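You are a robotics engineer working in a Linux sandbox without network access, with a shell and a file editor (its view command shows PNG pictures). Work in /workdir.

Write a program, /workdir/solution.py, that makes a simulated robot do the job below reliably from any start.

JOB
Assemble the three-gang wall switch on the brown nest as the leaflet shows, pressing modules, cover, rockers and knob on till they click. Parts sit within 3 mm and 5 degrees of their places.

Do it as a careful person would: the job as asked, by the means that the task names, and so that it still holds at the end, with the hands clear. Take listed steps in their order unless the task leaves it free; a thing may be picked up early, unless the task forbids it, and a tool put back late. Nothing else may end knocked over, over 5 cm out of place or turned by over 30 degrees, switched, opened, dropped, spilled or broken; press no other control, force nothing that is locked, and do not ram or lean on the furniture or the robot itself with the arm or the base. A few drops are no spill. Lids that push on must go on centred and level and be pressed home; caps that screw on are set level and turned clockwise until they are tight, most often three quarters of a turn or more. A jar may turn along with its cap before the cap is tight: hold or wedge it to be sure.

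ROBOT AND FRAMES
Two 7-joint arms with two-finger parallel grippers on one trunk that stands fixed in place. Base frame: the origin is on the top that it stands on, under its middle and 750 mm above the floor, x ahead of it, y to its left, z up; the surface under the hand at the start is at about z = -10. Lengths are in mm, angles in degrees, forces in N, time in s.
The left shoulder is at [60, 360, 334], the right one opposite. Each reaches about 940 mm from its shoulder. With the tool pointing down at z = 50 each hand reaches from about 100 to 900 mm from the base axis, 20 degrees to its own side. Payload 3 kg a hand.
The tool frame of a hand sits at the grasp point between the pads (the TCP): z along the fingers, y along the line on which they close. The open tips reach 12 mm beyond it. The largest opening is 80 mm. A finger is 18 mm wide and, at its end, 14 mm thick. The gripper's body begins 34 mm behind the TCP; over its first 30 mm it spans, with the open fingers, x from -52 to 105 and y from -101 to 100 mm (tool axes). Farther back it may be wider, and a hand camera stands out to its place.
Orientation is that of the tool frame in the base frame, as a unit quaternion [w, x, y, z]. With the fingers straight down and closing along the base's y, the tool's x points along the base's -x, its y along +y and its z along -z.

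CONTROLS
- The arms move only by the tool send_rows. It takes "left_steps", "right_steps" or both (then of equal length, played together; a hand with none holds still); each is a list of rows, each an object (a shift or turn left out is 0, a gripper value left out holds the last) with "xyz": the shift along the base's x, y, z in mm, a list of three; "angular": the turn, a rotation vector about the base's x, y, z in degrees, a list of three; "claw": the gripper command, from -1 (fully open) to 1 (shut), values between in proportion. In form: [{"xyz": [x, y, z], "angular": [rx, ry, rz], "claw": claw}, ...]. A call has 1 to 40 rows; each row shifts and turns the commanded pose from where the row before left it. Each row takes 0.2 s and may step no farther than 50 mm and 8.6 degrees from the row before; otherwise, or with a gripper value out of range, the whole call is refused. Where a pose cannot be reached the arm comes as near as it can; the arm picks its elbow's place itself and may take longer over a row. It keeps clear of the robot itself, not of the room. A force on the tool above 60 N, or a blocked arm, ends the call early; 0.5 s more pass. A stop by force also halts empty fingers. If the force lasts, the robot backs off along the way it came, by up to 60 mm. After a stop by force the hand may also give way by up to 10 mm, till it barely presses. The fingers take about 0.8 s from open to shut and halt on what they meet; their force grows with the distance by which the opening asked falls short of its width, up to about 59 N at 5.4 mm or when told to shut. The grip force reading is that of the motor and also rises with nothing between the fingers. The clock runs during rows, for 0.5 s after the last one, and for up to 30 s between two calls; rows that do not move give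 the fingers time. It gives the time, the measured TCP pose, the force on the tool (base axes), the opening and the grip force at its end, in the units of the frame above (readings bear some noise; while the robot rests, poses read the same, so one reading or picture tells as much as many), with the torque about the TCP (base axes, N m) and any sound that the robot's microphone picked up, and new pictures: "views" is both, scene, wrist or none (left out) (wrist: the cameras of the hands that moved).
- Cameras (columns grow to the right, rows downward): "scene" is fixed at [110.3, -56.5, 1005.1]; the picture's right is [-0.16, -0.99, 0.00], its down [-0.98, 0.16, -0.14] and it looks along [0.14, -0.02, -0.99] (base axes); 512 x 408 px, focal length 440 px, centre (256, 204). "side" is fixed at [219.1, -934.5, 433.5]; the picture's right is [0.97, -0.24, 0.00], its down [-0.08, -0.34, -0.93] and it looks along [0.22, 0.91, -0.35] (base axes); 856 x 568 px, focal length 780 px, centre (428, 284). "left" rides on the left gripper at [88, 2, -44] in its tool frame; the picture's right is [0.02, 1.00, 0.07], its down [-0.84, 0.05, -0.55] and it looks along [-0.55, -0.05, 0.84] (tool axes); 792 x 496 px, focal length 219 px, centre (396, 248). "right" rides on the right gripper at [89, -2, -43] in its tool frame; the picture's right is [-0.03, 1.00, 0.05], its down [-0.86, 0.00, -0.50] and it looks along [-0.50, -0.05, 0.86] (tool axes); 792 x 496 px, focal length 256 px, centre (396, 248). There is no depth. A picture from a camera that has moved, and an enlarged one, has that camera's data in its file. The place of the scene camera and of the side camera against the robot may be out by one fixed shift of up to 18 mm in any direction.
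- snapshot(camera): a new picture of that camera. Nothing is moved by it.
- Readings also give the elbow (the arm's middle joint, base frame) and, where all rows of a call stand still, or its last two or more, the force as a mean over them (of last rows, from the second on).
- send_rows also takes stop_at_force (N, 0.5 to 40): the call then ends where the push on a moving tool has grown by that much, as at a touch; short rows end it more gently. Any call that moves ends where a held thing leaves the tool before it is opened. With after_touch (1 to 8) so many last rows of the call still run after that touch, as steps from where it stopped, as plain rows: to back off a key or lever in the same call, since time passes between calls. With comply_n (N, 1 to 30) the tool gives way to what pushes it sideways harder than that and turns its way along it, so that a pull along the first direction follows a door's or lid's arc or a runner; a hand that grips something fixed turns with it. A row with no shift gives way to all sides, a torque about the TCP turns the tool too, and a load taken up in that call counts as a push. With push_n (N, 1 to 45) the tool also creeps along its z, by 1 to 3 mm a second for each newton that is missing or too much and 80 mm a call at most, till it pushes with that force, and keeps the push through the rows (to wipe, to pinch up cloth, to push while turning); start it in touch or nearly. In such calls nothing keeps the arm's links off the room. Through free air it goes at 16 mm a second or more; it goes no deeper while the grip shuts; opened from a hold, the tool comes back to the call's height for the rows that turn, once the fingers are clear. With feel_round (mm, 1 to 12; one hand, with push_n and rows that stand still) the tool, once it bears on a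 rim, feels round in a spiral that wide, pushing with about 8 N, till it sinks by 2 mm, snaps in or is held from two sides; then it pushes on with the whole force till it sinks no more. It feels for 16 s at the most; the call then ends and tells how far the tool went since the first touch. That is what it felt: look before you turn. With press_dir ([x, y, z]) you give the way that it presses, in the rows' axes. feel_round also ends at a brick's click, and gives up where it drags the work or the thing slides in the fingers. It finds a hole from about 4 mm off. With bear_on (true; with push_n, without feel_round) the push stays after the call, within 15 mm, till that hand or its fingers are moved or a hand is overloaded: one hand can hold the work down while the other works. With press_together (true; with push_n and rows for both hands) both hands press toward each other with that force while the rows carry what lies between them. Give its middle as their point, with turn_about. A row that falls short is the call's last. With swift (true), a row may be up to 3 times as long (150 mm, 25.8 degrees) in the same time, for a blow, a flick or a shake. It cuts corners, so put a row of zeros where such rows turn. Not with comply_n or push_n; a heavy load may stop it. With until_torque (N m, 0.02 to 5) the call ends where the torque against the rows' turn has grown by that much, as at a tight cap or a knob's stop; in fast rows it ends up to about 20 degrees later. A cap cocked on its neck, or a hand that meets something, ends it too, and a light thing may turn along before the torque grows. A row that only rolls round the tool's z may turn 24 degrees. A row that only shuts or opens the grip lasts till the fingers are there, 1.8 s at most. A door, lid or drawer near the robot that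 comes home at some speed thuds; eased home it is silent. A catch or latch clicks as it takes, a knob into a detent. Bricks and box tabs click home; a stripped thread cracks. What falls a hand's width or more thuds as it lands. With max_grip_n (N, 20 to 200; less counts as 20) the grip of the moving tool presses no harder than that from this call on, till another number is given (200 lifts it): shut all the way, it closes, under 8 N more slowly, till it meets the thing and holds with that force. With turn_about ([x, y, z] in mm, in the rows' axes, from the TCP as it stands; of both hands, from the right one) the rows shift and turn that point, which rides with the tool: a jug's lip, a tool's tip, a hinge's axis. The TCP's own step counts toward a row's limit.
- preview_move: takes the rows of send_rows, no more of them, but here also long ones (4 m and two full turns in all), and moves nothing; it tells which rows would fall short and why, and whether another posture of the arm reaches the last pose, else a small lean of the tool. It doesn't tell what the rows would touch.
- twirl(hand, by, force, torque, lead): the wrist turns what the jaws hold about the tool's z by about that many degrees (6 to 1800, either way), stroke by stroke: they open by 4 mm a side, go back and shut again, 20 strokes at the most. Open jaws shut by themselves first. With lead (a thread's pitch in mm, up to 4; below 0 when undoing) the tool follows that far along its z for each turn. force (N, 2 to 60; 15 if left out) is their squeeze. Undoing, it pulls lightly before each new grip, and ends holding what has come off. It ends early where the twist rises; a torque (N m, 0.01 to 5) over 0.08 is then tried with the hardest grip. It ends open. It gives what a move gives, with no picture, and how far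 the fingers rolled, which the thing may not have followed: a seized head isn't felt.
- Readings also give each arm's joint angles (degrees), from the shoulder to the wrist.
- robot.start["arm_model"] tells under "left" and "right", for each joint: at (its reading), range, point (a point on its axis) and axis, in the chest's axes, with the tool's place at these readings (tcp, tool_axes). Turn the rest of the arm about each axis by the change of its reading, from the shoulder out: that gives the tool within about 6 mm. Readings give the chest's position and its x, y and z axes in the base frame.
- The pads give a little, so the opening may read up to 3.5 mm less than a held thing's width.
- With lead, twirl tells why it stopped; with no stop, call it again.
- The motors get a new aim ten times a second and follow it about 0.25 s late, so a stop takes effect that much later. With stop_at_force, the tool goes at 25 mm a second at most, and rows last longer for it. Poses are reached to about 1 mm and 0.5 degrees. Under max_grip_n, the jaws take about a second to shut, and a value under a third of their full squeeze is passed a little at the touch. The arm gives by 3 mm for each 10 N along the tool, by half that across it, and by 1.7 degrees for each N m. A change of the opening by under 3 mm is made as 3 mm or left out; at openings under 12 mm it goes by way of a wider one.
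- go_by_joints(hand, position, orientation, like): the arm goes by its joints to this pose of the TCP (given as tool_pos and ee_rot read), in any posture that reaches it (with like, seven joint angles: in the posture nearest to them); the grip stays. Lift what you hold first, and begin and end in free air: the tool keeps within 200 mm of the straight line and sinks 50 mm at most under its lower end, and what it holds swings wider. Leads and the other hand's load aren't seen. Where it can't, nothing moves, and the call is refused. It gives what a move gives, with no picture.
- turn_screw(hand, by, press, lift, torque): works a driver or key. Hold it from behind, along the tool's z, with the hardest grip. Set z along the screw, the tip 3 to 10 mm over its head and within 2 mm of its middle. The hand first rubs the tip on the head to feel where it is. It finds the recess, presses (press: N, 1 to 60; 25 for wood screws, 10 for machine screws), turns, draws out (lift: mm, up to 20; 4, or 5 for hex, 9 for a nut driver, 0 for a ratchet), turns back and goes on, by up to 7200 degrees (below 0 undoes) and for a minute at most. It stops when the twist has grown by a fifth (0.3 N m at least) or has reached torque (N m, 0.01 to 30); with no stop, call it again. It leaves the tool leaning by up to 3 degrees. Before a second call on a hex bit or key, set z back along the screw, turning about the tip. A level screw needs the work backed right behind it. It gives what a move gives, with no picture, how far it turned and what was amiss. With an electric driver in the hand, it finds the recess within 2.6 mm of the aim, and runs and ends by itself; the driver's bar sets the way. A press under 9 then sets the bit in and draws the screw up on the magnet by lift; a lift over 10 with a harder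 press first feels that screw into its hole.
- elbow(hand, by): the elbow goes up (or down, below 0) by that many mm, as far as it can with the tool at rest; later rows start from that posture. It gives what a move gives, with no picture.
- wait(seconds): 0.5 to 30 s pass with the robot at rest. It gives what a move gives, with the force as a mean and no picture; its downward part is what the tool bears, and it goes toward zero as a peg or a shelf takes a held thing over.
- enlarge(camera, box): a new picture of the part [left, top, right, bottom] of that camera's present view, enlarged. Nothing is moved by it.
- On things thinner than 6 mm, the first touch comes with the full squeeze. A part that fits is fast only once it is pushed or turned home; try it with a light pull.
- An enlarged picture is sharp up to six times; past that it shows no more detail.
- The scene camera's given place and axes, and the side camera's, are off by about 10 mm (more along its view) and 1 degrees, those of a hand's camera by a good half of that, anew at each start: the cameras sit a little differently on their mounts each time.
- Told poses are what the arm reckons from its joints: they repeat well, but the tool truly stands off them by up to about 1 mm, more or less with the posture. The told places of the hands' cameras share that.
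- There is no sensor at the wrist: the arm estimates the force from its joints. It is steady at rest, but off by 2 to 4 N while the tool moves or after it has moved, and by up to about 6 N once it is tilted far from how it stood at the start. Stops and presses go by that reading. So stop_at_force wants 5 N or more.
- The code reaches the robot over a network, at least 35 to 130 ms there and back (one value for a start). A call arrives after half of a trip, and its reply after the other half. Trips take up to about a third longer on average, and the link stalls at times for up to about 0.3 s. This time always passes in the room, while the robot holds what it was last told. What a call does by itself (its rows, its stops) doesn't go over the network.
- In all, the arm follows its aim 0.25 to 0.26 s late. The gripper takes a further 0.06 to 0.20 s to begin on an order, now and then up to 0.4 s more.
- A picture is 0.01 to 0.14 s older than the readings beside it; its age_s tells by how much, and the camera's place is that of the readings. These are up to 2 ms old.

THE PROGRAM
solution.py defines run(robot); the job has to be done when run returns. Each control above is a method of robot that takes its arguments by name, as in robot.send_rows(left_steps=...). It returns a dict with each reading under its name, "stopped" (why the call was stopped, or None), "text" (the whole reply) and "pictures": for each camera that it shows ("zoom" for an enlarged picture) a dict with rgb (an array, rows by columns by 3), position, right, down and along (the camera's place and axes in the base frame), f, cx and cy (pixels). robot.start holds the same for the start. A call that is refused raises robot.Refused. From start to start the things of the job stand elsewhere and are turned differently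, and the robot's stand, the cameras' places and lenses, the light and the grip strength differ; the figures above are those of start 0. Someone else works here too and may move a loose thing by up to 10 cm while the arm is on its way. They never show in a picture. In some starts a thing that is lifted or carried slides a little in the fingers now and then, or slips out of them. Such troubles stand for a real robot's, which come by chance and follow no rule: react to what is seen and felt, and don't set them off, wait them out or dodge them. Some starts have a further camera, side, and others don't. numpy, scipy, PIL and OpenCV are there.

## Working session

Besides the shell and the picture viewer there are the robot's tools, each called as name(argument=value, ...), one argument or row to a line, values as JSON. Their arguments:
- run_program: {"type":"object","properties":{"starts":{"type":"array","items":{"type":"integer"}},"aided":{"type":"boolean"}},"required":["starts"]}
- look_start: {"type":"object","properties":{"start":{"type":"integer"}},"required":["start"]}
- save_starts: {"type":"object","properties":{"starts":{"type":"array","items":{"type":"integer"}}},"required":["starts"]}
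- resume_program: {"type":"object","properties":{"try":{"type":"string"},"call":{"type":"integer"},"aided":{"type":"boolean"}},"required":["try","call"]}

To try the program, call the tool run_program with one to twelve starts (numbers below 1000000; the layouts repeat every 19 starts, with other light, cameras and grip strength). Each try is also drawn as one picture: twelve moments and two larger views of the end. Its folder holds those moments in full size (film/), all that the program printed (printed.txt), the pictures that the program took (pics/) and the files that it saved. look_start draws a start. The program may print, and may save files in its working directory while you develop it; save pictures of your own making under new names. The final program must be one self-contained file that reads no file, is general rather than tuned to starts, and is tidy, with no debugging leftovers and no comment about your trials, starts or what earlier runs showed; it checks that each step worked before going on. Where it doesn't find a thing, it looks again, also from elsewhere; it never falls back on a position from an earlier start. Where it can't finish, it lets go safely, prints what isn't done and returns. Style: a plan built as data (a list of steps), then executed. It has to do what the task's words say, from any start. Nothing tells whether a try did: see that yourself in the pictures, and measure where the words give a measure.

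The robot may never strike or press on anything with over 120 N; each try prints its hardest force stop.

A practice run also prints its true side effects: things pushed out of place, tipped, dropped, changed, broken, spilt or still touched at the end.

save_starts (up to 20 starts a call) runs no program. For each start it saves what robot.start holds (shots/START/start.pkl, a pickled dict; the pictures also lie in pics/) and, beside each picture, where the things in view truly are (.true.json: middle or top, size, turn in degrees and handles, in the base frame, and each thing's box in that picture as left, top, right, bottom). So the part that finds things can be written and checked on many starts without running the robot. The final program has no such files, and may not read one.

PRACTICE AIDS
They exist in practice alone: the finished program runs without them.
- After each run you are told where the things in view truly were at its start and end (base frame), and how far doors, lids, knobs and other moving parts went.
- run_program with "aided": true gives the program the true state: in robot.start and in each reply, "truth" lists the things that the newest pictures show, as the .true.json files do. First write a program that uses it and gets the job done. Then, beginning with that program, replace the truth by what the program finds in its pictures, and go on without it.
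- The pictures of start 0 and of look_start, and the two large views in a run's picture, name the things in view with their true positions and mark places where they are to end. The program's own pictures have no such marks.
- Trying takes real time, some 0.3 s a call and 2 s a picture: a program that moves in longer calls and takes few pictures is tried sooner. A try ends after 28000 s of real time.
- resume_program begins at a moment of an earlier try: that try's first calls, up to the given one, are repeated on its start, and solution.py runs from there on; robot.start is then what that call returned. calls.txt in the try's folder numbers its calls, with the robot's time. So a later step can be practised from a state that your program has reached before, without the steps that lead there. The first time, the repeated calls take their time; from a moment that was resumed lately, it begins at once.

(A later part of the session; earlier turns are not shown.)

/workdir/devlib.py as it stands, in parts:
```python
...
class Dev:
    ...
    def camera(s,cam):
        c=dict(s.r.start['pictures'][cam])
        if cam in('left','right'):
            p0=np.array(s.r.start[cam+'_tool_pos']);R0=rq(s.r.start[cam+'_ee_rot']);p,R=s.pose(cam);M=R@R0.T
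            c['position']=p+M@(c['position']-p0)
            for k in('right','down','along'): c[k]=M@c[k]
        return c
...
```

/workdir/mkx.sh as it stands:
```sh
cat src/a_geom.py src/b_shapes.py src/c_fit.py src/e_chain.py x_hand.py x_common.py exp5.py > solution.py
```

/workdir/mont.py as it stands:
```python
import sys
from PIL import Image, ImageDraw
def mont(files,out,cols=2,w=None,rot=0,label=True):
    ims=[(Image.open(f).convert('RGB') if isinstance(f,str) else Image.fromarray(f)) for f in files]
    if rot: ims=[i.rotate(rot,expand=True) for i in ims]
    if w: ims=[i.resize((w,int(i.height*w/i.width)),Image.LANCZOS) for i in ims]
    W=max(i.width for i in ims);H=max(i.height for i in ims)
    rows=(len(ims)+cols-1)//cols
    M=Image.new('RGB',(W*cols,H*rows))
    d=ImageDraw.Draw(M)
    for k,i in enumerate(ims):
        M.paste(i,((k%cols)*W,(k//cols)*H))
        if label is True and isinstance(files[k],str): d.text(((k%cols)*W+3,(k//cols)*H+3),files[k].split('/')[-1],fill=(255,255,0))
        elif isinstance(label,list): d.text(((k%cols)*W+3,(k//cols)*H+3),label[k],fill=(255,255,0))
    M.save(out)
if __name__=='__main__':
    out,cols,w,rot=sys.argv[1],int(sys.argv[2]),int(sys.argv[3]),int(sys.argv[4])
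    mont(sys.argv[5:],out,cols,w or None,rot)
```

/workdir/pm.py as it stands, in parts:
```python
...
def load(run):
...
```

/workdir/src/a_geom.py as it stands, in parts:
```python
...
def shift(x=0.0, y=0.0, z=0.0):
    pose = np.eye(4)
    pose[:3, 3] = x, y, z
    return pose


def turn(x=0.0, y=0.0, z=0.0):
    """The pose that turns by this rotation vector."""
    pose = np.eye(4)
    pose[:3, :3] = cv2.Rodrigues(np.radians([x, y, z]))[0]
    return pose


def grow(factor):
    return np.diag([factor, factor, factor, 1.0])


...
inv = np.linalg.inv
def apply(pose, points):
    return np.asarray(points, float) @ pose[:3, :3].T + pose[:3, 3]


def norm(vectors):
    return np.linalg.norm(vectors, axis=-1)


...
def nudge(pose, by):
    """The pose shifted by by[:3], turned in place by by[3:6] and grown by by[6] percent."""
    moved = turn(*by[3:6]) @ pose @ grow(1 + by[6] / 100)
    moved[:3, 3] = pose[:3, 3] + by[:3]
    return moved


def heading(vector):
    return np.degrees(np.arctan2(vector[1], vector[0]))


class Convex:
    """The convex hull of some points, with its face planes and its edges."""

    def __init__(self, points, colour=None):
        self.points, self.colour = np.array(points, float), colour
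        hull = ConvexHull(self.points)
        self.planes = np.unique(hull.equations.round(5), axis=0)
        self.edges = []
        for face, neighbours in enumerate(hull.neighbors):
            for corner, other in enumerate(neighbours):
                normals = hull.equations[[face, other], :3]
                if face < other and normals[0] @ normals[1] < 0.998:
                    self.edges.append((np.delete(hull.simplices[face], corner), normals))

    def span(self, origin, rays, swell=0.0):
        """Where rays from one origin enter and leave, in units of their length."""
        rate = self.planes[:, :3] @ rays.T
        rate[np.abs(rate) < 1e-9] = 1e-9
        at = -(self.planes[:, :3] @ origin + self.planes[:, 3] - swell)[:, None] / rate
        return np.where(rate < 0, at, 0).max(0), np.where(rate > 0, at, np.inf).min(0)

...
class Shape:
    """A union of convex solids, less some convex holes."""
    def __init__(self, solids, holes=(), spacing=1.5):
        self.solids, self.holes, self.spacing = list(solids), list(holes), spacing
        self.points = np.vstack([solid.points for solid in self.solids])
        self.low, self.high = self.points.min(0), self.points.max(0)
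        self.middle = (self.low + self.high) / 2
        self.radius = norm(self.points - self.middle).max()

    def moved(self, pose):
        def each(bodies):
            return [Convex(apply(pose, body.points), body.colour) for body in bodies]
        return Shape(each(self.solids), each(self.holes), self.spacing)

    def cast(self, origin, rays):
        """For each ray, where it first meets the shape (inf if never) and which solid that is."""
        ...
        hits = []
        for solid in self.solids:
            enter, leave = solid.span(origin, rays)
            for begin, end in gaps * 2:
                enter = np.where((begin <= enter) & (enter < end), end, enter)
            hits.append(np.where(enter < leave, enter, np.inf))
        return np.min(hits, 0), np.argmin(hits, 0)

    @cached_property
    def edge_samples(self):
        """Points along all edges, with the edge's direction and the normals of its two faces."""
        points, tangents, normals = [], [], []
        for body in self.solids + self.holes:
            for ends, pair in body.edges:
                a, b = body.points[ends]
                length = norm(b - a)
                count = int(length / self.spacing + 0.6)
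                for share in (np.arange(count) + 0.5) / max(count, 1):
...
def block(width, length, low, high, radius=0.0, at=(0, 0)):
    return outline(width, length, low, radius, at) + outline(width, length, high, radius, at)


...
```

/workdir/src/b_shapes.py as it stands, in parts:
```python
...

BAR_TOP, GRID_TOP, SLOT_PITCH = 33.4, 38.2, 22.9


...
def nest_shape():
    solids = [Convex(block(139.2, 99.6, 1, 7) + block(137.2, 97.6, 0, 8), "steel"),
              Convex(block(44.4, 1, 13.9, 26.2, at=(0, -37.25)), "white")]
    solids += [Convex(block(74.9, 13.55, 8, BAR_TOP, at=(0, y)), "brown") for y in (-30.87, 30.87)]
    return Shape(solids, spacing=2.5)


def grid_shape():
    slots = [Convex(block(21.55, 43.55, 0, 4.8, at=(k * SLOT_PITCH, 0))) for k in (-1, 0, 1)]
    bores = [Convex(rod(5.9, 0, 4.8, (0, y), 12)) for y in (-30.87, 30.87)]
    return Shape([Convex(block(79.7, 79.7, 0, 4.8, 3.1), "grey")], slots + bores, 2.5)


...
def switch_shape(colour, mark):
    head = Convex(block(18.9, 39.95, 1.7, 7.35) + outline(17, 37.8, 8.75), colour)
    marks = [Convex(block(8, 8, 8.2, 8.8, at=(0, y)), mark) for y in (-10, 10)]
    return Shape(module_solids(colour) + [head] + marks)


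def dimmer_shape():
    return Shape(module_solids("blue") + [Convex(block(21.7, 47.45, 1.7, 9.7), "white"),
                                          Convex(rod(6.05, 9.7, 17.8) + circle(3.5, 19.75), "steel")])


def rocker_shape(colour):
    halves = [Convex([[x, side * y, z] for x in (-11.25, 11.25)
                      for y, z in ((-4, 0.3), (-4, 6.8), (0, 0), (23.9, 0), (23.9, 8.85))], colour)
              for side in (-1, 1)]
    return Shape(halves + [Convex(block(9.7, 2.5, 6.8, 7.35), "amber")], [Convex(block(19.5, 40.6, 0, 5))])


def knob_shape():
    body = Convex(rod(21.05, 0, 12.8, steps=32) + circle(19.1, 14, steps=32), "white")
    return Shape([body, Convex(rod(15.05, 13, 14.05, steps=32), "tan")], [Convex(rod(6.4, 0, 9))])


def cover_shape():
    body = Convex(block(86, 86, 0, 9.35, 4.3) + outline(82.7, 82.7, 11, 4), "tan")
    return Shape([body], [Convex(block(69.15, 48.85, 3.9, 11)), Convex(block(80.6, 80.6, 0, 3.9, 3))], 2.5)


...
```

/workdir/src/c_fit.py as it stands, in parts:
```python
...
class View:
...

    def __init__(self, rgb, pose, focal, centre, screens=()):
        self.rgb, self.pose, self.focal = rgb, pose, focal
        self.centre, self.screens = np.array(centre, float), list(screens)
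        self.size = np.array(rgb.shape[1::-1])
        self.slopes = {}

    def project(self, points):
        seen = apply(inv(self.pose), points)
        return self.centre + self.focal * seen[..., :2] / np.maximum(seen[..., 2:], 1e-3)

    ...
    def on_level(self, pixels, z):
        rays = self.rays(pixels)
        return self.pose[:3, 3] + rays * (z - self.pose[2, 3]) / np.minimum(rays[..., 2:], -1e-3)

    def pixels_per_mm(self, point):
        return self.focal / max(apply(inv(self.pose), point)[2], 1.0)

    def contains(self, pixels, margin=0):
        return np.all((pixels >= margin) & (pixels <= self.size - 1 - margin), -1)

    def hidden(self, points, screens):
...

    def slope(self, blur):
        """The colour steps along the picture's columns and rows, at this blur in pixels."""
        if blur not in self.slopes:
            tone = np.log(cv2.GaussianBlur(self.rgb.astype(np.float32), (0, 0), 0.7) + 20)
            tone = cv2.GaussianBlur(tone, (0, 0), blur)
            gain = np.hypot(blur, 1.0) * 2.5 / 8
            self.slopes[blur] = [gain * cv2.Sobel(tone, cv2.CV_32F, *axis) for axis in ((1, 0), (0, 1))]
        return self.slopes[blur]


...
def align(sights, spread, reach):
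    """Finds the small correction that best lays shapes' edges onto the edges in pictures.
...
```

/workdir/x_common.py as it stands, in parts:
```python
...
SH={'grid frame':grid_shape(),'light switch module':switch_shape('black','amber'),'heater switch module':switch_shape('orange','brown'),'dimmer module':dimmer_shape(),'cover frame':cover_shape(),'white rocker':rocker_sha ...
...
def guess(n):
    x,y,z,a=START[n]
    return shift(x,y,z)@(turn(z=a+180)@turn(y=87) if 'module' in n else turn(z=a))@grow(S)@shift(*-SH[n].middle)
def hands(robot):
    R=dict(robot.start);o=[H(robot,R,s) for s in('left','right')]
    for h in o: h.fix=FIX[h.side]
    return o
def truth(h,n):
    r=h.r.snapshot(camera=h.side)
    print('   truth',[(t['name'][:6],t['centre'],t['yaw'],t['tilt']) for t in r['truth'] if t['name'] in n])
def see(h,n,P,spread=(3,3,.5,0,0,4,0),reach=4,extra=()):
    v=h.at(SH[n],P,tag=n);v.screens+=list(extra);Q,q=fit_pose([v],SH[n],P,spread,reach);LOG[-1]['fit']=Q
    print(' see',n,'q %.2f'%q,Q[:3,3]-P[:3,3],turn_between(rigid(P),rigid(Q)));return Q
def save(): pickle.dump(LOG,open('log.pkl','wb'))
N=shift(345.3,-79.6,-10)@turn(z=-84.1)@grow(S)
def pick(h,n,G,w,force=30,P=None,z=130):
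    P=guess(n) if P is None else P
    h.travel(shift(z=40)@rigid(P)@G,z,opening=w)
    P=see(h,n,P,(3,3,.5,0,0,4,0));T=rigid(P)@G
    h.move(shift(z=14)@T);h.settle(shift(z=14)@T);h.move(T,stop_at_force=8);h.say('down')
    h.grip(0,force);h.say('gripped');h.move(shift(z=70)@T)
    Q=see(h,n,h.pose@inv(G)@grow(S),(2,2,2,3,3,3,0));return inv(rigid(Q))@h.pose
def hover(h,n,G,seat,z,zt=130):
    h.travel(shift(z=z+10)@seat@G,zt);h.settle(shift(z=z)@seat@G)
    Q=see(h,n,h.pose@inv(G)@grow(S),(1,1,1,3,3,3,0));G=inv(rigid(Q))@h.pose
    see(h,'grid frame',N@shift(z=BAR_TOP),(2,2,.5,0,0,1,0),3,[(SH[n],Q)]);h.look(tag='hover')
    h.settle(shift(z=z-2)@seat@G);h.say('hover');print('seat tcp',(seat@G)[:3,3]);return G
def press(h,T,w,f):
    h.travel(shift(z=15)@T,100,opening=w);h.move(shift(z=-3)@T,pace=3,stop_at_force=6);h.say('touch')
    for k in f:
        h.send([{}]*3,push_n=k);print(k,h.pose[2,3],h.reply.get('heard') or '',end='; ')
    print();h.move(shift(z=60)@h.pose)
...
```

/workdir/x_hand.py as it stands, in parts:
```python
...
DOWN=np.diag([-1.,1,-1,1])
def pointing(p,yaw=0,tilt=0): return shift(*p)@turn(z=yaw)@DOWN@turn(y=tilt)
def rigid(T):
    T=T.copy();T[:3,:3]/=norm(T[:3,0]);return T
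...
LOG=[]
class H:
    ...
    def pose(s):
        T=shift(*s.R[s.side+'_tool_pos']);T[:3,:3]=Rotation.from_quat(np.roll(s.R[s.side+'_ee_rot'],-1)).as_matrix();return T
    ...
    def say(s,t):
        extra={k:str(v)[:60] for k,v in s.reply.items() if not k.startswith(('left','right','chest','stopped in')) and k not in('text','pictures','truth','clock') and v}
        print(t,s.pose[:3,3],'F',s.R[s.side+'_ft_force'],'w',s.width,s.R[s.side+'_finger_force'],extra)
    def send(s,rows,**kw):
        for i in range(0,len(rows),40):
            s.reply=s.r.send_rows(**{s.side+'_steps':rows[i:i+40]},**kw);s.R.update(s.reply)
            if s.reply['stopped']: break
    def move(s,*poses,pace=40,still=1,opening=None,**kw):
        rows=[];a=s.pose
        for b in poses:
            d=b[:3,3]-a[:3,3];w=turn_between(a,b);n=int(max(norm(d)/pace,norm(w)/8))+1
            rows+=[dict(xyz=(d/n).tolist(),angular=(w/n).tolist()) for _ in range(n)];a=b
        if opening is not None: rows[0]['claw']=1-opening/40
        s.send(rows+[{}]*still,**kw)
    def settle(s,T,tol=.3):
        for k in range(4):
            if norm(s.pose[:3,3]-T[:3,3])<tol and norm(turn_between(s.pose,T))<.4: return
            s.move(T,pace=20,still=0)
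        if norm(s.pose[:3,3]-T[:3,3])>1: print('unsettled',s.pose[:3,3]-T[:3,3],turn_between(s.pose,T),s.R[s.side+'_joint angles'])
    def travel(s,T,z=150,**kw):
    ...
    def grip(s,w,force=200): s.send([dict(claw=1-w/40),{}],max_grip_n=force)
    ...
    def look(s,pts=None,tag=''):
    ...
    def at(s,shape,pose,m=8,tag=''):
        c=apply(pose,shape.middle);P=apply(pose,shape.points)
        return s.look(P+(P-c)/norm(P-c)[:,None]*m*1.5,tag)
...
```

resume_program(
  try="012_start0",
  call=81,
  aided=true,
)

```text
start 0: the program ran to its end; ended at 108 s after 26 calls; force stops 1, the hardest at 60 N; side effects: none; picture: runs/013_start0/film.png
truly, at the start (base frame, mm): grid frame middle [268.0, 83.0, 5.0], turned -84.0 degrees; light switch module middle [226.0, -328.0, 0.0], turned 81.0 degrees; dimmer module middle [471.0, -25.0, 1.0], turned -121.0 degrees; heater switch module middle [538.0, -270.0, 0.0], turned 139.0 degrees; cover frame middle [167.0, -153.0, -5.0], turned 119.0 degrees; white rocker middle [490.0, -249.0, -5.0], turned -18.0 degrees; red rocker middle [437.0, -72.0, -5.0], turned -44.0 degrees; dimmer knob middle [159.0, -267.0, -3.0], turned 29.0 degrees; boxed wall switch middle [651.0, -420.0, 88.0], turned -54.0 degrees; switch leaflet middle [629.0, 34.0, 125.0], turned -82.0 degrees; boxed wall switch middle [653.0, -419.0, 49.0], turned -57.0 degrees; boxed wall switch middle [654.0, -418.0, 10.0], turned -60.0 degrees; switch bench bin middle [625.0, 350.0, 20.0], turned -83.0 degrees
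truly, at the end (base frame, mm): grid frame middle [345.0, -79.0, 24.0], turned -84.0 degrees; light switch module middle [226.0, -328.0, 0.0], turned 81.0 degrees; dimmer module middle [471.0, -25.0, 1.0], turned -121.0 degrees; heater switch module middle [348.0, -102.0, 32.0], turned -84.0 degrees; cover frame middle [167.0, -153.0, -5.0], turned 119.0 degrees; white rocker middle [490.0, -249.0, -5.0], turned -18.0 degrees; red rocker middle [437.0, -72.0, -5.0], turned -44.0 degrees; dimmer knob middle [159.0, -267.0, -3.0], turned 29.0 degrees; switch leaflet middle [629.0, 34.0, 125.0], turned -82.0 degrees; boxed wall switch middle [651.0, -420.0, 88.0], turned -54.0 degrees; boxed wall switch middle [653.0, -419.0, 49.0], turned -57.0 degrees
step [ 348.7 -106.8   51.9] F [0.1, -4.9, 21.7] w 43.9 28.0 {}
step [ 348.8 -107.8   50.6] F [-0.8, -6.1, 22.6] w 43.7 27.8 {}
step [ 348.9 -108.6   49.8] F [-0.5, -10.1, 26.5] w 43.9 28.0 {}
step [ 349.1 -109.2   48.7] F [-0.7, -10.6, 26.8] w 43.9 27.8 {}
step [ 349.1 -109.4   48.3] F [-2.1, -11.8, 30.6] w 43.7 27.2 {}
step [ 349.1 -109.4   48.2] F [-4.0, -12.6, 38.6] w 43.7 27.4 {}
step [ 348.9 -109.6   48.1] F [-4.7, -12.8, 41.7] w 43.7 27.5 {}
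   truth [('heater', [348.0, -103.0, 32.0], -84.0, 52)]
touch [ 346.9 -101.5   58.9] F [-0.7, 0.2, -1.7] w 9.4 0.0 {'stopped': 'stopped in row 3 (right hand): the force on the tool passed ', 'stops so far': '1, the hardest at 60 N'}
8 58.4 ; 16 58.5 ; 20 58.4 ; 25 58.3 ; 30 58.3 ; 35 58.3 ; 40 58.2 ;
```

```bash
cd /workdir && ls runs/013_start0/pics runs/013_start0/film | grep png | tr '\n' ' '; python3 - <<'E'
from dev import *
from PIL import Image
fs=sorted(glob.glob('runs/013_start0/pics/*right.png'))+['runs/012_start0/pics/094_right.png','runs/012_start0/pics/099_right.png']
ims=[np.array(Image.open(f).convert('RGB'))[250:496,270:570] for f in fs]
mont(ims,'v/a.png',2,600,180,fs)
E
sed -n '70,92p' runs/013_start0/calls.txt | tr '\n' ';'
```

```text
00_52s.png 01_58s.png 02_64s.png 03_69s.png 04_76s.png 05_81s.png 06_81s.png 07_86s.png 08_92s.png 09_98s.png 10_104s.png 11_108s.png 099_left.png 100_right.png 111_right.png 70 69.0 s send_rows;71 75.6 s go_by_joints;72 76.7 s send_rows;73 77.5 s send_rows;74 78.2 s send_rows;75 79.0 s send_rows;76 79.7 s send_rows;77 79.8 s enlarge;78 80.0 s enlarge;79 80.1 s snapshot;80 80.9 s send_rows;81 81.6 s send_rows;82 81.7 s snapshot;83 81.8 s snapshot;84 82.5 s send_rows;85 83.3 s send_rows;86 84.0 s send_rows;87 84.8 s send_rows;88 85.5 s send_rows;89 86.3 s send_rows;90 87.1 s send_rows;91 87.8 s send_rows;92 89.9 s send_rows;
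```

View /workdir/v/a.png

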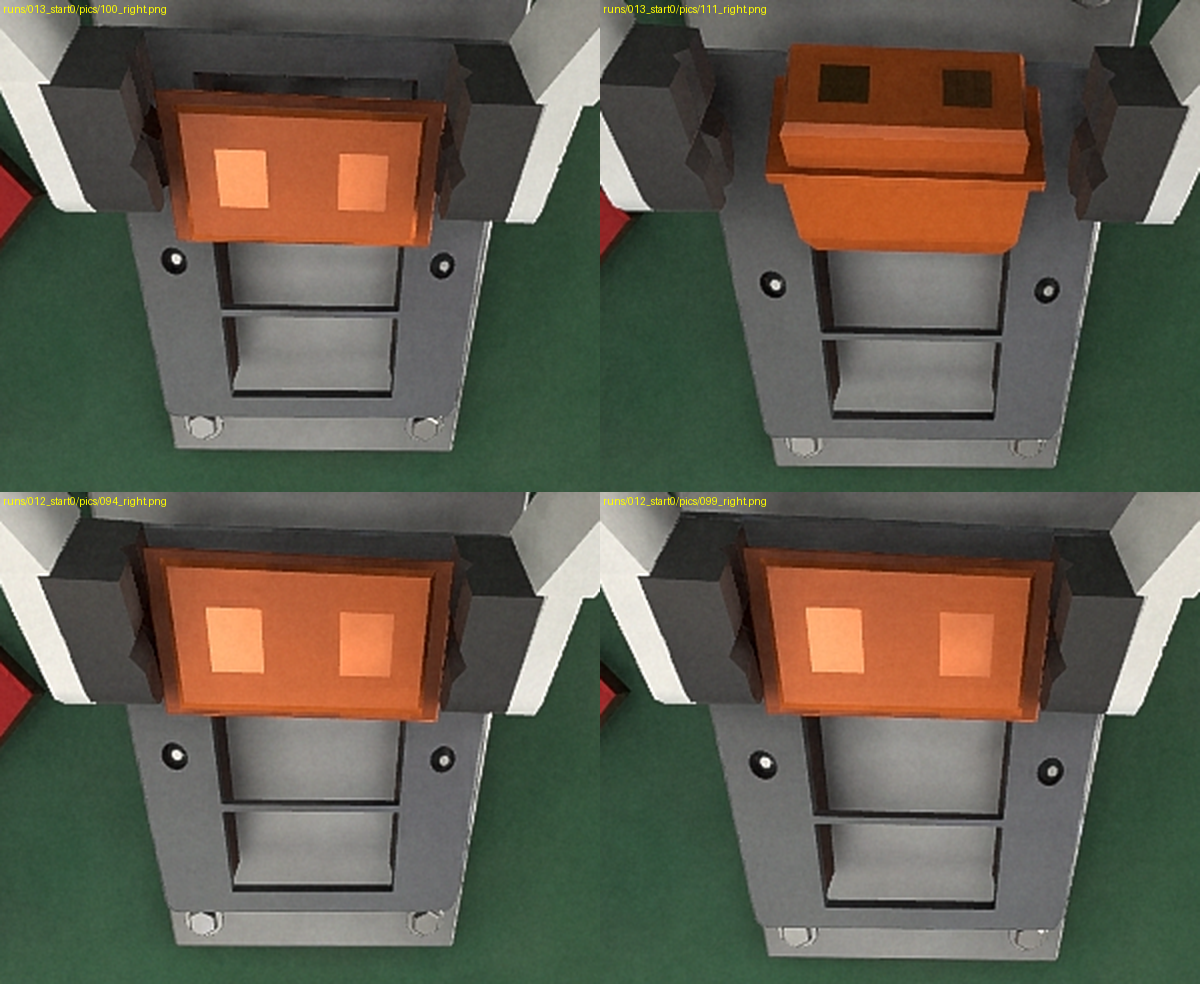

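```bash
cd /workdir && python3 - <<'E'
s=open('x_common.py').read()
s=s.replace("(2,2,2,3,3,3,0));return","(6,1,6,8,8,8,0),8);return").replace("Q=see(h,n,h.pose@inv(G)@grow(S),(1,1,1,3,3,3,0));G=inv(rigid(Q))@h.pose","G=inhand(h,n,G);Q=h.pose@inv(G)@grow(S)").replace("Q=see(h,n,h.pose@inv(G)@grow(S),(6,1,6,8,8,8,0),8);return inv(rigid(Q))@h.pose","return inhand(h,n,G)")
s=s.replace("h.settle(shift(z=z)@seat@G)","h.settle(shift(z=z+4)@seat@G)").replace("    see(h,'grid frame',N@shift(z=BAR_TOP),(2,2,.5,0,0,1,0),3,[(SH[n],Q)]);h.look(tag='hover')\n","").replace("h.say('down')","0").replace("h.say('gripped')","print(n,'w',h.width)").replace("h.say('hover');print('seat tcp',(seat@G)[:3,3]);","")
s+='''
def inhand(h,n,G):
    C=inv(G)@grow(S);v=h.at(SH[n],h.pose@C,tag=n)
    by,q=align([(v,SH[n],lambda by:v.tool@nudge(C,by))],(6,.5,6,2,10,2,0),8);LOG[-1]['fit']=v.tool@nudge(C,by)
    print(' inhand q %.2f'%q,by[:6]);return inv(rigid(nudge(C,by)))
def lower(h,T,z0,z1,d=1.5,lim=12):
    for z in np.arange(z0,z1,-d):
        h.send([dict(xyz=[0,0,-d])]);F=np.array(h.R[h.side+'_ft_force']);e=h.pose[:3,3]-T[:3,3]
        print('(%.1f %.1f %.1f|%.0f %.0f %.0f)'%(*e,*F),h.reply.get('heard') or '',end='')
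        if F[2]>lim: break
    print();h.look(tag='in')
def modgrip(n,P):
    G=shift(z=3)@DOWN@turn(y=-65)@shift(z=-3.3)
    T=rigid(P)@G
    if T[2,2]>0: G=shift(z=3)@DOWN@turn(y=65)@shift(z=-3.3)
    if (rigid(P)@G)[2,0]>0: G=G@turn(z=180)
    return inv(rigid(P))@shift(z=1.5)@rigid(P)@G
'''
open('x_common.py','w').write(s)
E
cat > exp5.py <<'E'
def run(robot):
    L,R=hands(robot);h=R
    n='dimmer module';P=guess(n);c=apply(P,[0,0,-4]);G=inv(rigid(P))@pointing((c[0],c[1],6),59)
    G=pick(h,n,G,60)
    P2=shift(400,-330,0)@turn(z=170)@shift(-c[0],-c[1],0)@P
    h.travel(shift(z=15)@rigid(P2)@G,80);G=inhand(h,n,G);h.move(shift(z=.5)@rigid(P2)@G,stop_at_force=8);h.grip(60)
    G=pick(h,n,modgrip(n,P2),60,P=P2)
    seat=rigid(N@shift(0,0,GRID_TOP))
    if (seat@G)[1,2]<0: seat=seat@turn(z=180)
    G=hover(h,n,G,seat,22);lower(h,seat@G,20,7)
    h.grip(56);truth(h,[n]);h.move(shift(z=60)@h.pose)
    press(h,pointing(seat[:3,3]+[0,0,9.7*S+11.94],6),12,(8,16,20,25,30,35,40))
    h.travel(pointing((400,-620,380),-45),250)
    h=L;n='light switch module'
    G=pick(L,n,modgrip(n,guess(n)),60,z=200)
    seat=rigid(N@shift(-SLOT_PITCH,0,GRID_TOP))
    if (seat@G)[1,2]>0: seat=seat@turn(z=180)
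    G=hover(h,n,G,seat,22);lower(h,seat@G,20,7)
    h.grip(56);truth(h,[n]);h.move(shift(z=60)@h.pose)
    press(h,pointing(seat[:3,3]+[0,0,8.7*S+11.94],6),12,(8,16,20,25,30,35,40))
    h.look(tag='end');save()
E
sh mkx.sh; tail -1 runs/012_start0/calls.txt
```

```text
103 105.9 s snapshot
```

resume_program(
  try="012_start0",
  call=103,
  aided=true,
)

```text
start 0: the program crashed; ended at 184 s after 68 calls; force stops 0; side effects: none; picture: runs/014_start0/film.png
truly, at the start (base frame, mm): grid frame middle [268.0, 83.0, 5.0], turned -84.0 degrees; light switch module middle [226.0, -328.0, 0.0], turned 81.0 degrees; dimmer module middle [471.0, -25.0, 1.0], turned -121.0 degrees; heater switch module middle [538.0, -270.0, 0.0], turned 139.0 degrees; cover frame middle [167.0, -153.0, -5.0], turned 119.0 degrees; white rocker middle [490.0, -249.0, -5.0], turned -18.0 degrees; red rocker middle [437.0, -72.0, -5.0], turned -44.0 degrees; dimmer knob middle [159.0, -267.0, -3.0], turned 29.0 degrees; boxed wall switch middle [651.0, -420.0, 88.0], turned -54.0 degrees; switch leaflet middle [629.0, 34.0, 125.0], turned -82.0 degrees; boxed wall switch middle [653.0, -419.0, 49.0], turned -57.0 degrees; boxed wall switch middle [654.0, -418.0, 10.0], turned -60.0 degrees; switch bench bin middle [625.0, 350.0, 20.0], turned -83.0 degrees
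truly, at the end (base frame, mm): grid frame middle [345.0, -80.0, 24.0], turned -84.0 degrees; light switch module middle [226.0, -328.0, 0.0], turned 81.0 degrees; dimmer module middle [344.0, -80.0, 35.0], turned -84.0 degrees; heater switch module middle [347.0, -104.0, 33.0], turned -84.0 degrees; cover frame middle [167.0, -153.0, -5.0], turned 119.0 degrees; white rocker middle [490.0, -249.0, -5.0], turned -18.0 degrees; red rocker middle [437.0, -72.0, -5.0], turned -44.0 degrees; dimmer knob middle [159.0, -267.0, -3.0], turned 29.0 degrees; boxed wall switch middle [651.0, -420.0, 88.0], turned -54.0 degrees
 see dimmer module q 0.88 [ 0.17  0.2  -0.16] [-0.    0.    0.01]
dimmer module w 44.6
 inhand q 0.77 [ 0.69 -0.16 -0.61 -0.4   0.15  0.45]
 inhand q 0.81 [ 0.05 -0.06 -0.06  0.09 -0.09  0.21]
 see dimmer module q 0.74 [ 0.18 -1.09 -0.22] [-0.    0.   -0.11]
dimmer module w 44.6
 inhand q 0.74 [-0.73 -0.37 -0.82  0.36 -1.25 -0.02]
 inhand q 0.75 [ 1.32 -0.43 -0.43  0.43  0.67  1.04]
(0.2 -0.4 18.9|2 -1 0) (0.2 -0.3 17.4|2 -1 1) (-0.1 -0.2 15.7|0 -1 1) (-0.3 -0.2 15.1|0 -1 4) (-0.5 -0.3 14.6|0 -1 7) (-0.7 -0.3 14.1|-3 -2 13) 
   truth [('dimmer', [345.0, -80.0, 40.0], -84.0, 1)]
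touch [345.1 -79.6  60.4] F [-0.5, 0.1, -0.6] w 12.2 0.1 {'stopped': 'stopped in row 3 (right hand): the force on the tool changed'}
8 59.6 ; 16 55.8 ; 20 55.7 ; 25 55.6 ; 30 55.5 ; 35 55.6 ; 40 55.5 ; 
Traceback (most recent call last):
  File "solution.py", line 598, in run
    G=pick(L,n,modgrip(n,guess(n)),60,z=200)
  File "solution.py", line 552, in pick
    h.travel(shift(z=40)@rigid(P)@G,z,opening=w)
    ~~~~~~~~^^^^^^^^^^^^^^^^^^^^^^^^^^^^^^^^^^^^
  File "solution.py", line 505, in travel
    s.reply=s.r.go_by_joints(hand=s.side,position=b[:3,3].tolist(),orientation=np.roll(Rotation.from_matrix(b[:3,:3]).as_quat(),1).tolist(),like=q.tolist());s.R.update(s.reply)
            ~~~~~~~~~~~~~~~~^^^^^^^^^^^^^^^^^^^^^^^^^^^^^^^^^^^^^^^^^^^^^^^^^^^^^^^^^^^^^^^^^^^^^^^^^^^^^^^^^^^^^^^^^^^^^^^^^^^^^^^^^^^^^^^^^^^^^^^^^^^^^^^^
Refused: it found no way there; nothing moved
```

```bash
cd /workdir && cat > t1.py <<'E'
from pm import *
ims=[];lab=[]
for s in (0,4,15,10):
    L,T=load(f'runs/005_start{s}')
    for n in ('dimmer','heater','light'):
        k=[l for l in L if l['tag'].startswith('far:'+n)]
        for l in k[:2]:
            im=l['pic']['rgb'];h,w=im.shape[:2];m=min(h,w)//2
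            im=im[h//2-m:h//2+m,w//2-m:w//2+m]
            ims.append((255*(im/255.)**.55).astype(np.uint8));lab.append(f'{s} {n}')
mont(ims,'v/a.png',6,270,180,lab);print(len(ims))
E
python3 t1.py
```

```text
16
```

View /workdir/v/a.png

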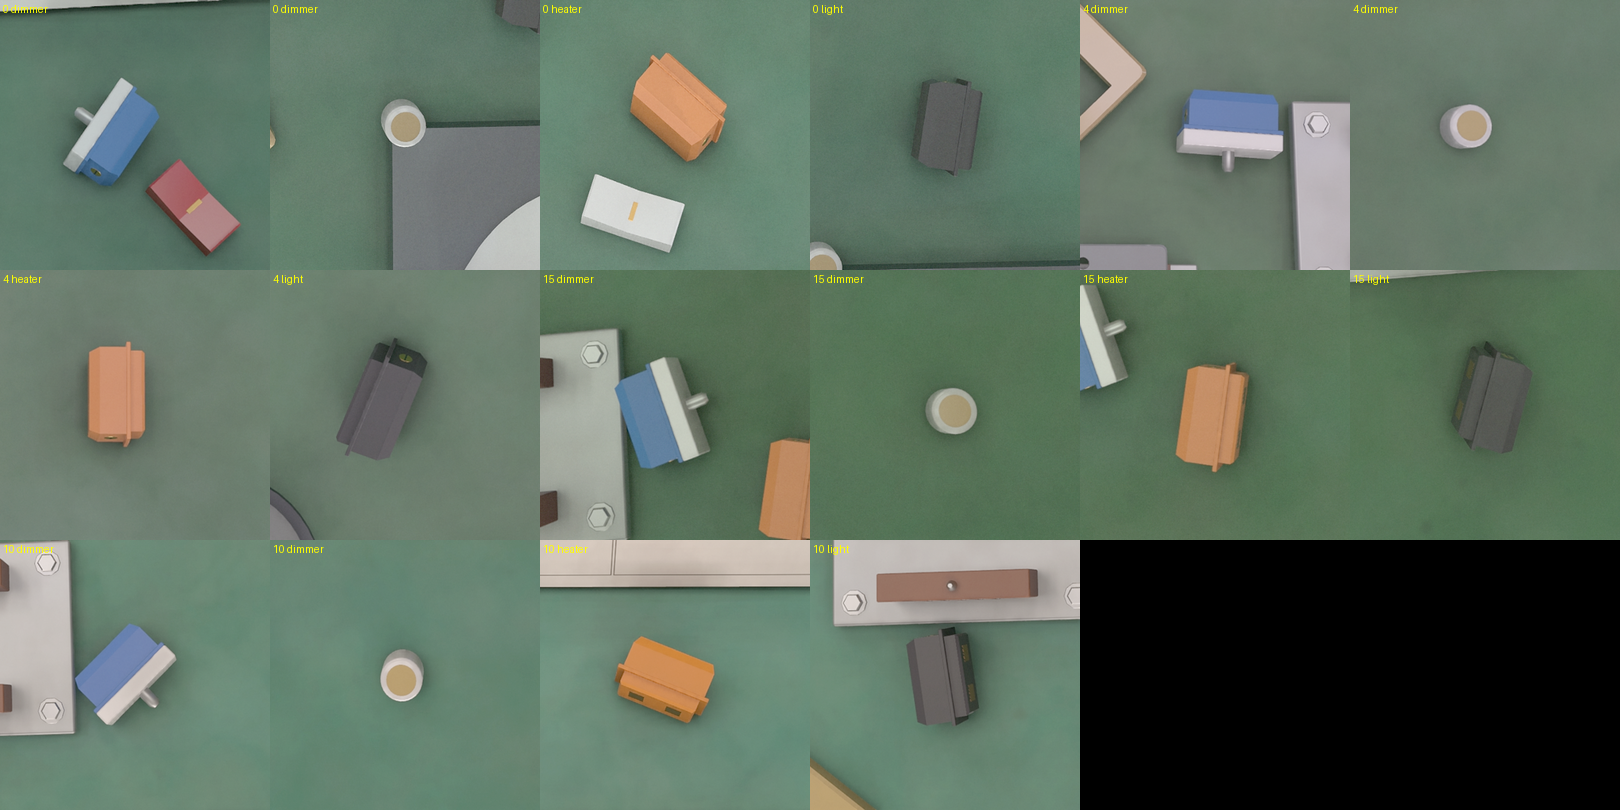

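```bash
cd /workdir && python3 - <<'E'
s=open('src/a_geom.py').read()
s=s.replace('''def heading(vector):
    return np.degrees(np.arctan2(vector[1], vector[0]))
''','''def heading(vector):
    return np.degrees(np.arctan2(vector[1], vector[0]))


def size_of(pose):
    return norm(pose[:3, 0])


def rigid(pose):
    return pose @ grow(1 / size_of(pose))


def pointing(position, yaw=0.0, tilt=0.0):
    """A tool pose with the fingers down and the camera toward the robot; a tilt lifts the camera."""
    return shift(*position) @ turn(z=yaw) @ turn(y=180 + tilt)


def lattice(*axes):
    return np.stack(np.meshgrid(*axes, indexing="ij"), -1)


def disc(radius):
    return cv2.getStructuringElement(cv2.MORPH_ELLIPSE, (2 * round(radius) + 1,) * 2)
''')
s=s.replace('''    @cached_property
    def edge_samples(self):''','''    def heights(self, pose, places):
        """How high the shape at this pose reaches over some places; -inf beside it."""
        above = np.append(pose[:2, 3], 1e5)
        rays = np.column_stack([places, np.zeros(len(places))]) - above
        return 1e5 * (1 - self.cast(apply(inv(pose), above), rays @ inv(pose)[:3, :3].T)[0])

    def resting(self, attitude, place, level):
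        """The pose with this attitude that has its middle over a place and its lowest point at a level."""
        pose = shift(*(place[:2] - apply(attitude, self.middle)[:2])) @ attitude
        return shift(z=level - apply(pose, self.points)[:, 2].min()) @ pose

    @cached_property
    def edge_samples(self):''')
open('src/a_geom.py','w').write(s)

s=open('src/b_shapes.py').read()
s=s.replace('''def grid_shape():''','''def stand_shape():
    rails = [Convex(block(8, 60, 3, STAND_TOP, at=(x, 0)), "brown") for x in (-37, 37)]
    return Shape([Convex(block(111, 60, 0, 3), "steel")] + rails, spacing=2.5)


def leaflet_shape():
    return Shape([Convex(block(419.5, 322, -3, 0, at=(0, 161)), "white")], spacing=10).moved(LEAFLET_FACE)


def grid_shape():''')
s=s.replace('''BAR_TOP, GRID_TOP, SLOT_PITCH = 33.4, 38.2, 22.9
''','''BAR_TOP, GRID_TOP, SLOT_PITCH, STAND_TOP = 33.4, 38.2, 22.9, 12.0
LEAFLET_FACE = shift(z=1.8) @ turn(x=56.1)
''')
open('src/b_shapes.py','w').write(s)

s=open('src/c_fit.py').read()
s=s.replace('''    def __init__(self, rgb, pose, focal, centre, screens=()):
        self.rgb, self.pose, self.focal = rgb, pose, focal
''','''    def __init__(self, rgb, pose, focal, centre, screens=(), balance=0.0):
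        self.rgb, self.pose, self.focal, self.balance = rgb, pose, focal, balance
''')
s=s.replace('''    def slope(self, blur):''','''    def shows(self, points):
        return self.contains(self.project(points)) & ~self.hidden(points, self.screens)

    @cached_property
    def smooth(self):
        return cv2.GaussianBlur(self.rgb.astype(np.float32), (0, 0), np.clip(self.focal / 800, 0.6, 1.5))

    def tones(self, pixels):
        """Red over green, blue over green and lightness, as logarithms, less the camera's cast."""
        columns, rows = np.moveaxis(np.clip(pixels + 0.5, 0, self.size - 1).astype(int), -1, 0)
        red, green, blue = np.moveaxis(np.log(self.smooth[rows, columns] + 4), -1, 0)
        return np.stack([red - green, blue - green, (red + green + blue) / 3], -1) - self.balance

    def slope(self, blur):''')
open('src/c_fit.py','w').write(s)
E
cat t_col.py | head -40
```

```text
from pm import *
G=pickle.load(open('v/G.pkl','rb'))
SH={'light switch module':switch_shape('black','copper'),'heater switch module':switch_shape('orange','dark'),'dimmer module':dimmer_shape(),'white rocker':rocker_shape('white'),'red rocker':rocker_shape('red'),'dimmer knob':knob_shape(),'cover frame':cover_shape(),'grid frame':grid_shape(),'nest':nest_shape()}
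def cols(v,sh,P):
    px=np.mgrid[0:792:4,0:496:4].reshape(2,-1).T;I=inv(P)
    t,k=sh.cast(apply(I,v.pose[:3,3]),v.rays(px)@I[:3,:3].T);c=cv2.blur(v.rgb,(3,3))[px[:,1],px[:,0]].astype(float)
    names=np.array([s.colour for s in sh.solids])[k];names[~np.isfinite(t)]='mat'
    return {n:c[names==n] for n in set(names)}
def ft(c): l=np.log(c+4);return np.stack([l[:,0]-l[:,1],l[:,2]-l[:,1],l.max(1)],1)
W={}
for s in(0,4,15,10):
    L,T=load(f'runs/005_start{s}')
    for h in('left','right'):
        o=[]
        for l in L:
            if l['cam']==h and l['tag'] in('cal','calfull','survey','leaflet'):
                v=l['view'];c=[cols(v,*sc).get('white') for sc in v.screens];c=[a for a in c if a is not None]
                if c:
                    f=np.median(ft(np.vstack(c)),0);o.append(l['tag'][:4]+str(f))
                    if l['tag']=='cal': W[s]=f
        print(s,h[0],*o)
A={}
for k,g in G.items():
    for s,n,V,P in g:
        V=[View(a,b,c,d) for a,b,c,d,e in V];r=16 if n=='nest' else 3
        P,q=fit_pose(V,SH[n],P,[r,r,4,0,0,10,1],r)
        for v in V:
            for m,c in cols(v,SH[n],P).items():
                if m=='mat' and n in('nest','grid frame'): continue
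                A.setdefault(m,{}).setdefault(s,[]).append(ft(c)-W[s])
for m in A:
    print(m.ljust(7),' | '.join(' '.join('%5.2f..%5.2f'%tuple(np.percentile(np.vstack(c)[:,i],[10,90])) for i in range(3)) for s,c in A[m].items()))
```

```bash
cd /workdir && cat > src/d_colour.py <<'E'
# ----------------------------------------------------------------------------------------------
# Finding things by their colours
# ----------------------------------------------------------------------------------------------

# The palest and the deepest tint of each colour, and its range of lightness against the mat's.
COLOURS = {
    "mat": ((-0.22, -0.14), (-0.7, -0.36), (-1.6, 0.7)),
    "black": ((0.06, -0.05), (-0.06, 0.08), (-2.5, -0.25)),
    "grey": ((0.06, -0.05), (-0.08, 0.1), (-0.6, 0.6)),
    "steel": ((0.08, -0.08), (-0.08, 0.08), (-0.3, 1.3)),
    "white": ((0.08, -0.1), (-0.08, 0.06), (0.0, 2.5)),
    "orange": ((0.5, -0.45), (0.8, -1.4), (-0.8, 1.2)),
    "amber": ((0.3, -0.4), (0.45, -1.6), (-1.3, 1.5)),
    "red": ((0.4, 0.0), (1.8, 0.0), (-1.2, 1.2)),
    "blue": ((-0.25, 0.35), (-0.75, 0.65), (-1.2, 1.0)),
    "tan": ((0.12, -0.2), (0.26, -0.65), (-0.8, 1.3)),
    "brown": ((0.28, -0.1), (0.6, -0.36), (-1.6, 0.4)),
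}


def likeness(tones):
    """For each colour, how well the tones pass for it, from 0 to 1."""
    misfits = []
    for pale, deep, (darkest, lightest) in COLOURS.values():
        way, tint = np.subtract(deep, pale), tones[..., :2] - pale
        along = np.clip(tint @ way / (way @ way), 0, 1)[..., None] * way
        light = tones[..., 2] - np.clip(tones[..., 2], darkest, lightest)
        misfits.append((norm(tint - along) / (0.06 + 0.12 * norm(along + pale))) ** 2 + (light / 0.2) ** 2)
    least = np.min(misfits, 0)
    return dict(zip(COLOURS, np.exp((least - misfits) / 2 - (least / 12) ** 2).astype(np.float32)))


def render(view, shape, pose, pixels):
    """The index of the shape's solid that each pixel shows, or -1."""
    back = inv(pose)
    origin, rays = apply(back, view.pose[:3, 3]), view.rays(pixels) @ back[:3, :3].T
    near = norm(np.cross(rays, shape.middle - origin)) < shape.radius * norm(rays)
    solids = np.full(near.shape, -1)
    if near.any():
        depth, solid = shape.cast(origin, rays[near])
        solids[near] = np.where(np.isfinite(depth), solid, -1)
    return solids


def unscreened(view, pixels):
    clear = view.contains(pixels)
    for shape, pose in view.screens:
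        clear &= render(view, shape, pose, pixels) < 0
    return clear


def match_colours(view, shape, poses, slack):
    """Slides poses that lie at one place, by up to slack, to where the view has the shape's colours.

    Returns for each pose how well its colours match there, from 0 to 1, and the pose as slid.
    """
    middle = apply(poses[0], shape.middle)
    cell = shape.radius / 19
    steps = int(slack / cell)
    offsets = np.arange(-23 - steps, 24 + steps) * cell * view.pixels_per_mm(middle)
    offsets *= norm(view.rays(view.project(middle)))
    pixels = view.project(middle) + lattice(offsets, offsets)
    clear = unscreened(view, pixels).astype(np.float32)
    seen = {colour: match * clear for colour, match in likeness(view.tones(pixels)).items()}
    colours = np.array([solid.colour for solid in shape.solids] + [""])
    own = np.max([seen[colour] for colour in colours[:-1]], 0)

    def total(image, mask):
        return cv2.matchTemplate(image, mask.astype(np.float32), cv2.TM_CCORR)

    matches = []
    for pose in poses:
        drawn = colours[render(view, shape, pose, pixels[steps:steps + 47, steps:steps + 47])]
        inside = drawn != ""
        halo = cv2.dilate(inside.astype(np.uint8), disc(2)) > inside
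        hits = sum(total(seen[colour], drawn == colour) for colour in set(colours[:-1]))
        score = hits / (np.maximum(total(clear, inside), inside.sum() / 4 + 1) + total(own, halo))
        column, row = np.unravel_index(score.argmax(), score.shape)
        centre = apply(pose, shape.middle)
        slid = view.on_level(view.project(centre) + offsets[[23 + column, 23 + row]], centre[2])
        matches.append((float(score.max()), shift(*(slid - centre)) @ pose if steps else pose))
    return matches


def patches(match, radius):
    """The cells, best first, around which a patch of about this radius stands out of a map."""
    inner, outer = (cv2.GaussianBlur(match, (0, 0), share * radius) for share in (0.5, 1.1))
    contrast = inner - 1.1 * outer
    cells = np.argwhere((contrast == cv2.dilate(contrast, disc(radius))) & (contrast > 0.03))
    return sorted(map(tuple, cells), key=lambda cell: -contrast[cell]), contrast


E
cat > off.py <<'E'
from pm import *
import json
def balanced(run):
    L,T=load(run)
    for h in('left','right'):
        F=[l['view'] for l in L if l['cam']==h and l['tag']=='calfull']
        if not F: continue
        f=F[0];px=lattice(np.arange(0,792,3.),np.arange(0,496,3.))
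        w=np.any([render(f,*s,px)>0 for s in f.screens],0);b=np.median(f.tones(px)[w],0)-[0,0,1];f.balance=b
        m=likeness(f.tones(px))['mat']>.5;b=b+[0,0,np.median(f.tones(px)[m][:,2])];f.balance=b
        z=[l['view'] for l in L if l['cam']==h and l['tag']=='cal'][-1]
        bz=np.median((z.tones(px)-f.tones(f.project(z.pose[:3,3]+100*z.rays(px)))).reshape(-1,3),0)
        for l in L:
            if l['cam']==h: l['view'].balance=b if l['box'] is None else bz
    s=int(run.split('start')[1])%19;TT={}
    for f in glob.glob(f'/workdir/shots/{s}/pics/*.true.json'):
        for t in json.load(open(f))['things']: TT[t['name']]=t
    return L,TT
RUNS=sorted(glob.glob('/workdir/runs/00[56]_*'))
E
cat > t1.py <<'E'
from off import *
K={'nest':(nest_shape(),['brown'],45),'grid frame':(grid_shape(),['grey'],50),'cover frame':(cover_shape(),['tan'],65),'dimmer module':(dimmer_shape(),['blue'],22),'heater switch module':(switch_shape('orange','amber'),['orange'],25),'light switch module':(switch_shape('black','amber'),['black'],25),'red rocker':(rocker_shape('red'),['red'],22),'white rocker':(rocker_shape('white'),['white'],22),'dimmer knob':(knob_shape(),['tan'],10)}
ims=[]
for run in RUNS:
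    L,T=balanced(run);T['nest']=dict(centre=np.add(T['grid frame']['centre'],[68,-170,0]))
    V=[l['view'] for l in L if l['tag']=='survey' and l['cam']=='right'];C={n:[] for n in K}
    for v in V:
        y=v.pose[1,3];P=lattice(np.arange(0,700,2.5),y+np.arange(-240,240,2.5),[5.])[:,:,0]
        px=v.project(P);lk=likeness(v.tones(px));cl=unscreened(v,px)
        for n,(sh,cs,r) in K.items():
            cells,c=patches(np.max([lk[k] for k in cs],0)*cl,r/2.5)
            C[n]+=[(c[k],norm(P[k][:2]-T[n]['centre'][:2])) for k in cells[:6]]
        if v is V[1]:
            pal=dict(mat=(0,90,0),black=(0,0,0),grey=(90,90,90),steel=(160,160,160),white=(255,255,255),orange=(255,120,0),amber=(255,220,0),red=(255,0,0),blue=(0,0,255),tan=(210,180,120),brown=(110,50,20))
            st=np.stack(list(lk.values()),-1);im=(st@np.array([pal[k] for k in lk])+.05*np.array([255,0,255]))/(st.sum(-1,keepdims=True)+.05);ims.append(im.astype(np.uint8))
    o=[]
    for n in K:
        c=sorted(C[n],reverse=True);t=[a for a,d in c if d<K[n][2]*.7+8];f=[a for a,d in c if d>=K[n][2]*.7+8]
        o.append('%s %.2f/%.2f(%d)'%(n[:2]+n.split()[-1][0],max(t+[0]),max(f+[0]),sum(a>max(t+[0]) for a in f)))
    print(run[-11:],' '.join(o))
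mont(ims,'v/a.png',7,230,180,[r[-8:] for r in RUNS])
E
python3 t1.py
```

```text
Traceback (most recent call last):
  File "/workdir/t1.py", line 13, in <module>
    if v is V[1]:
            ~^^^
IndexError: list index out of range
```

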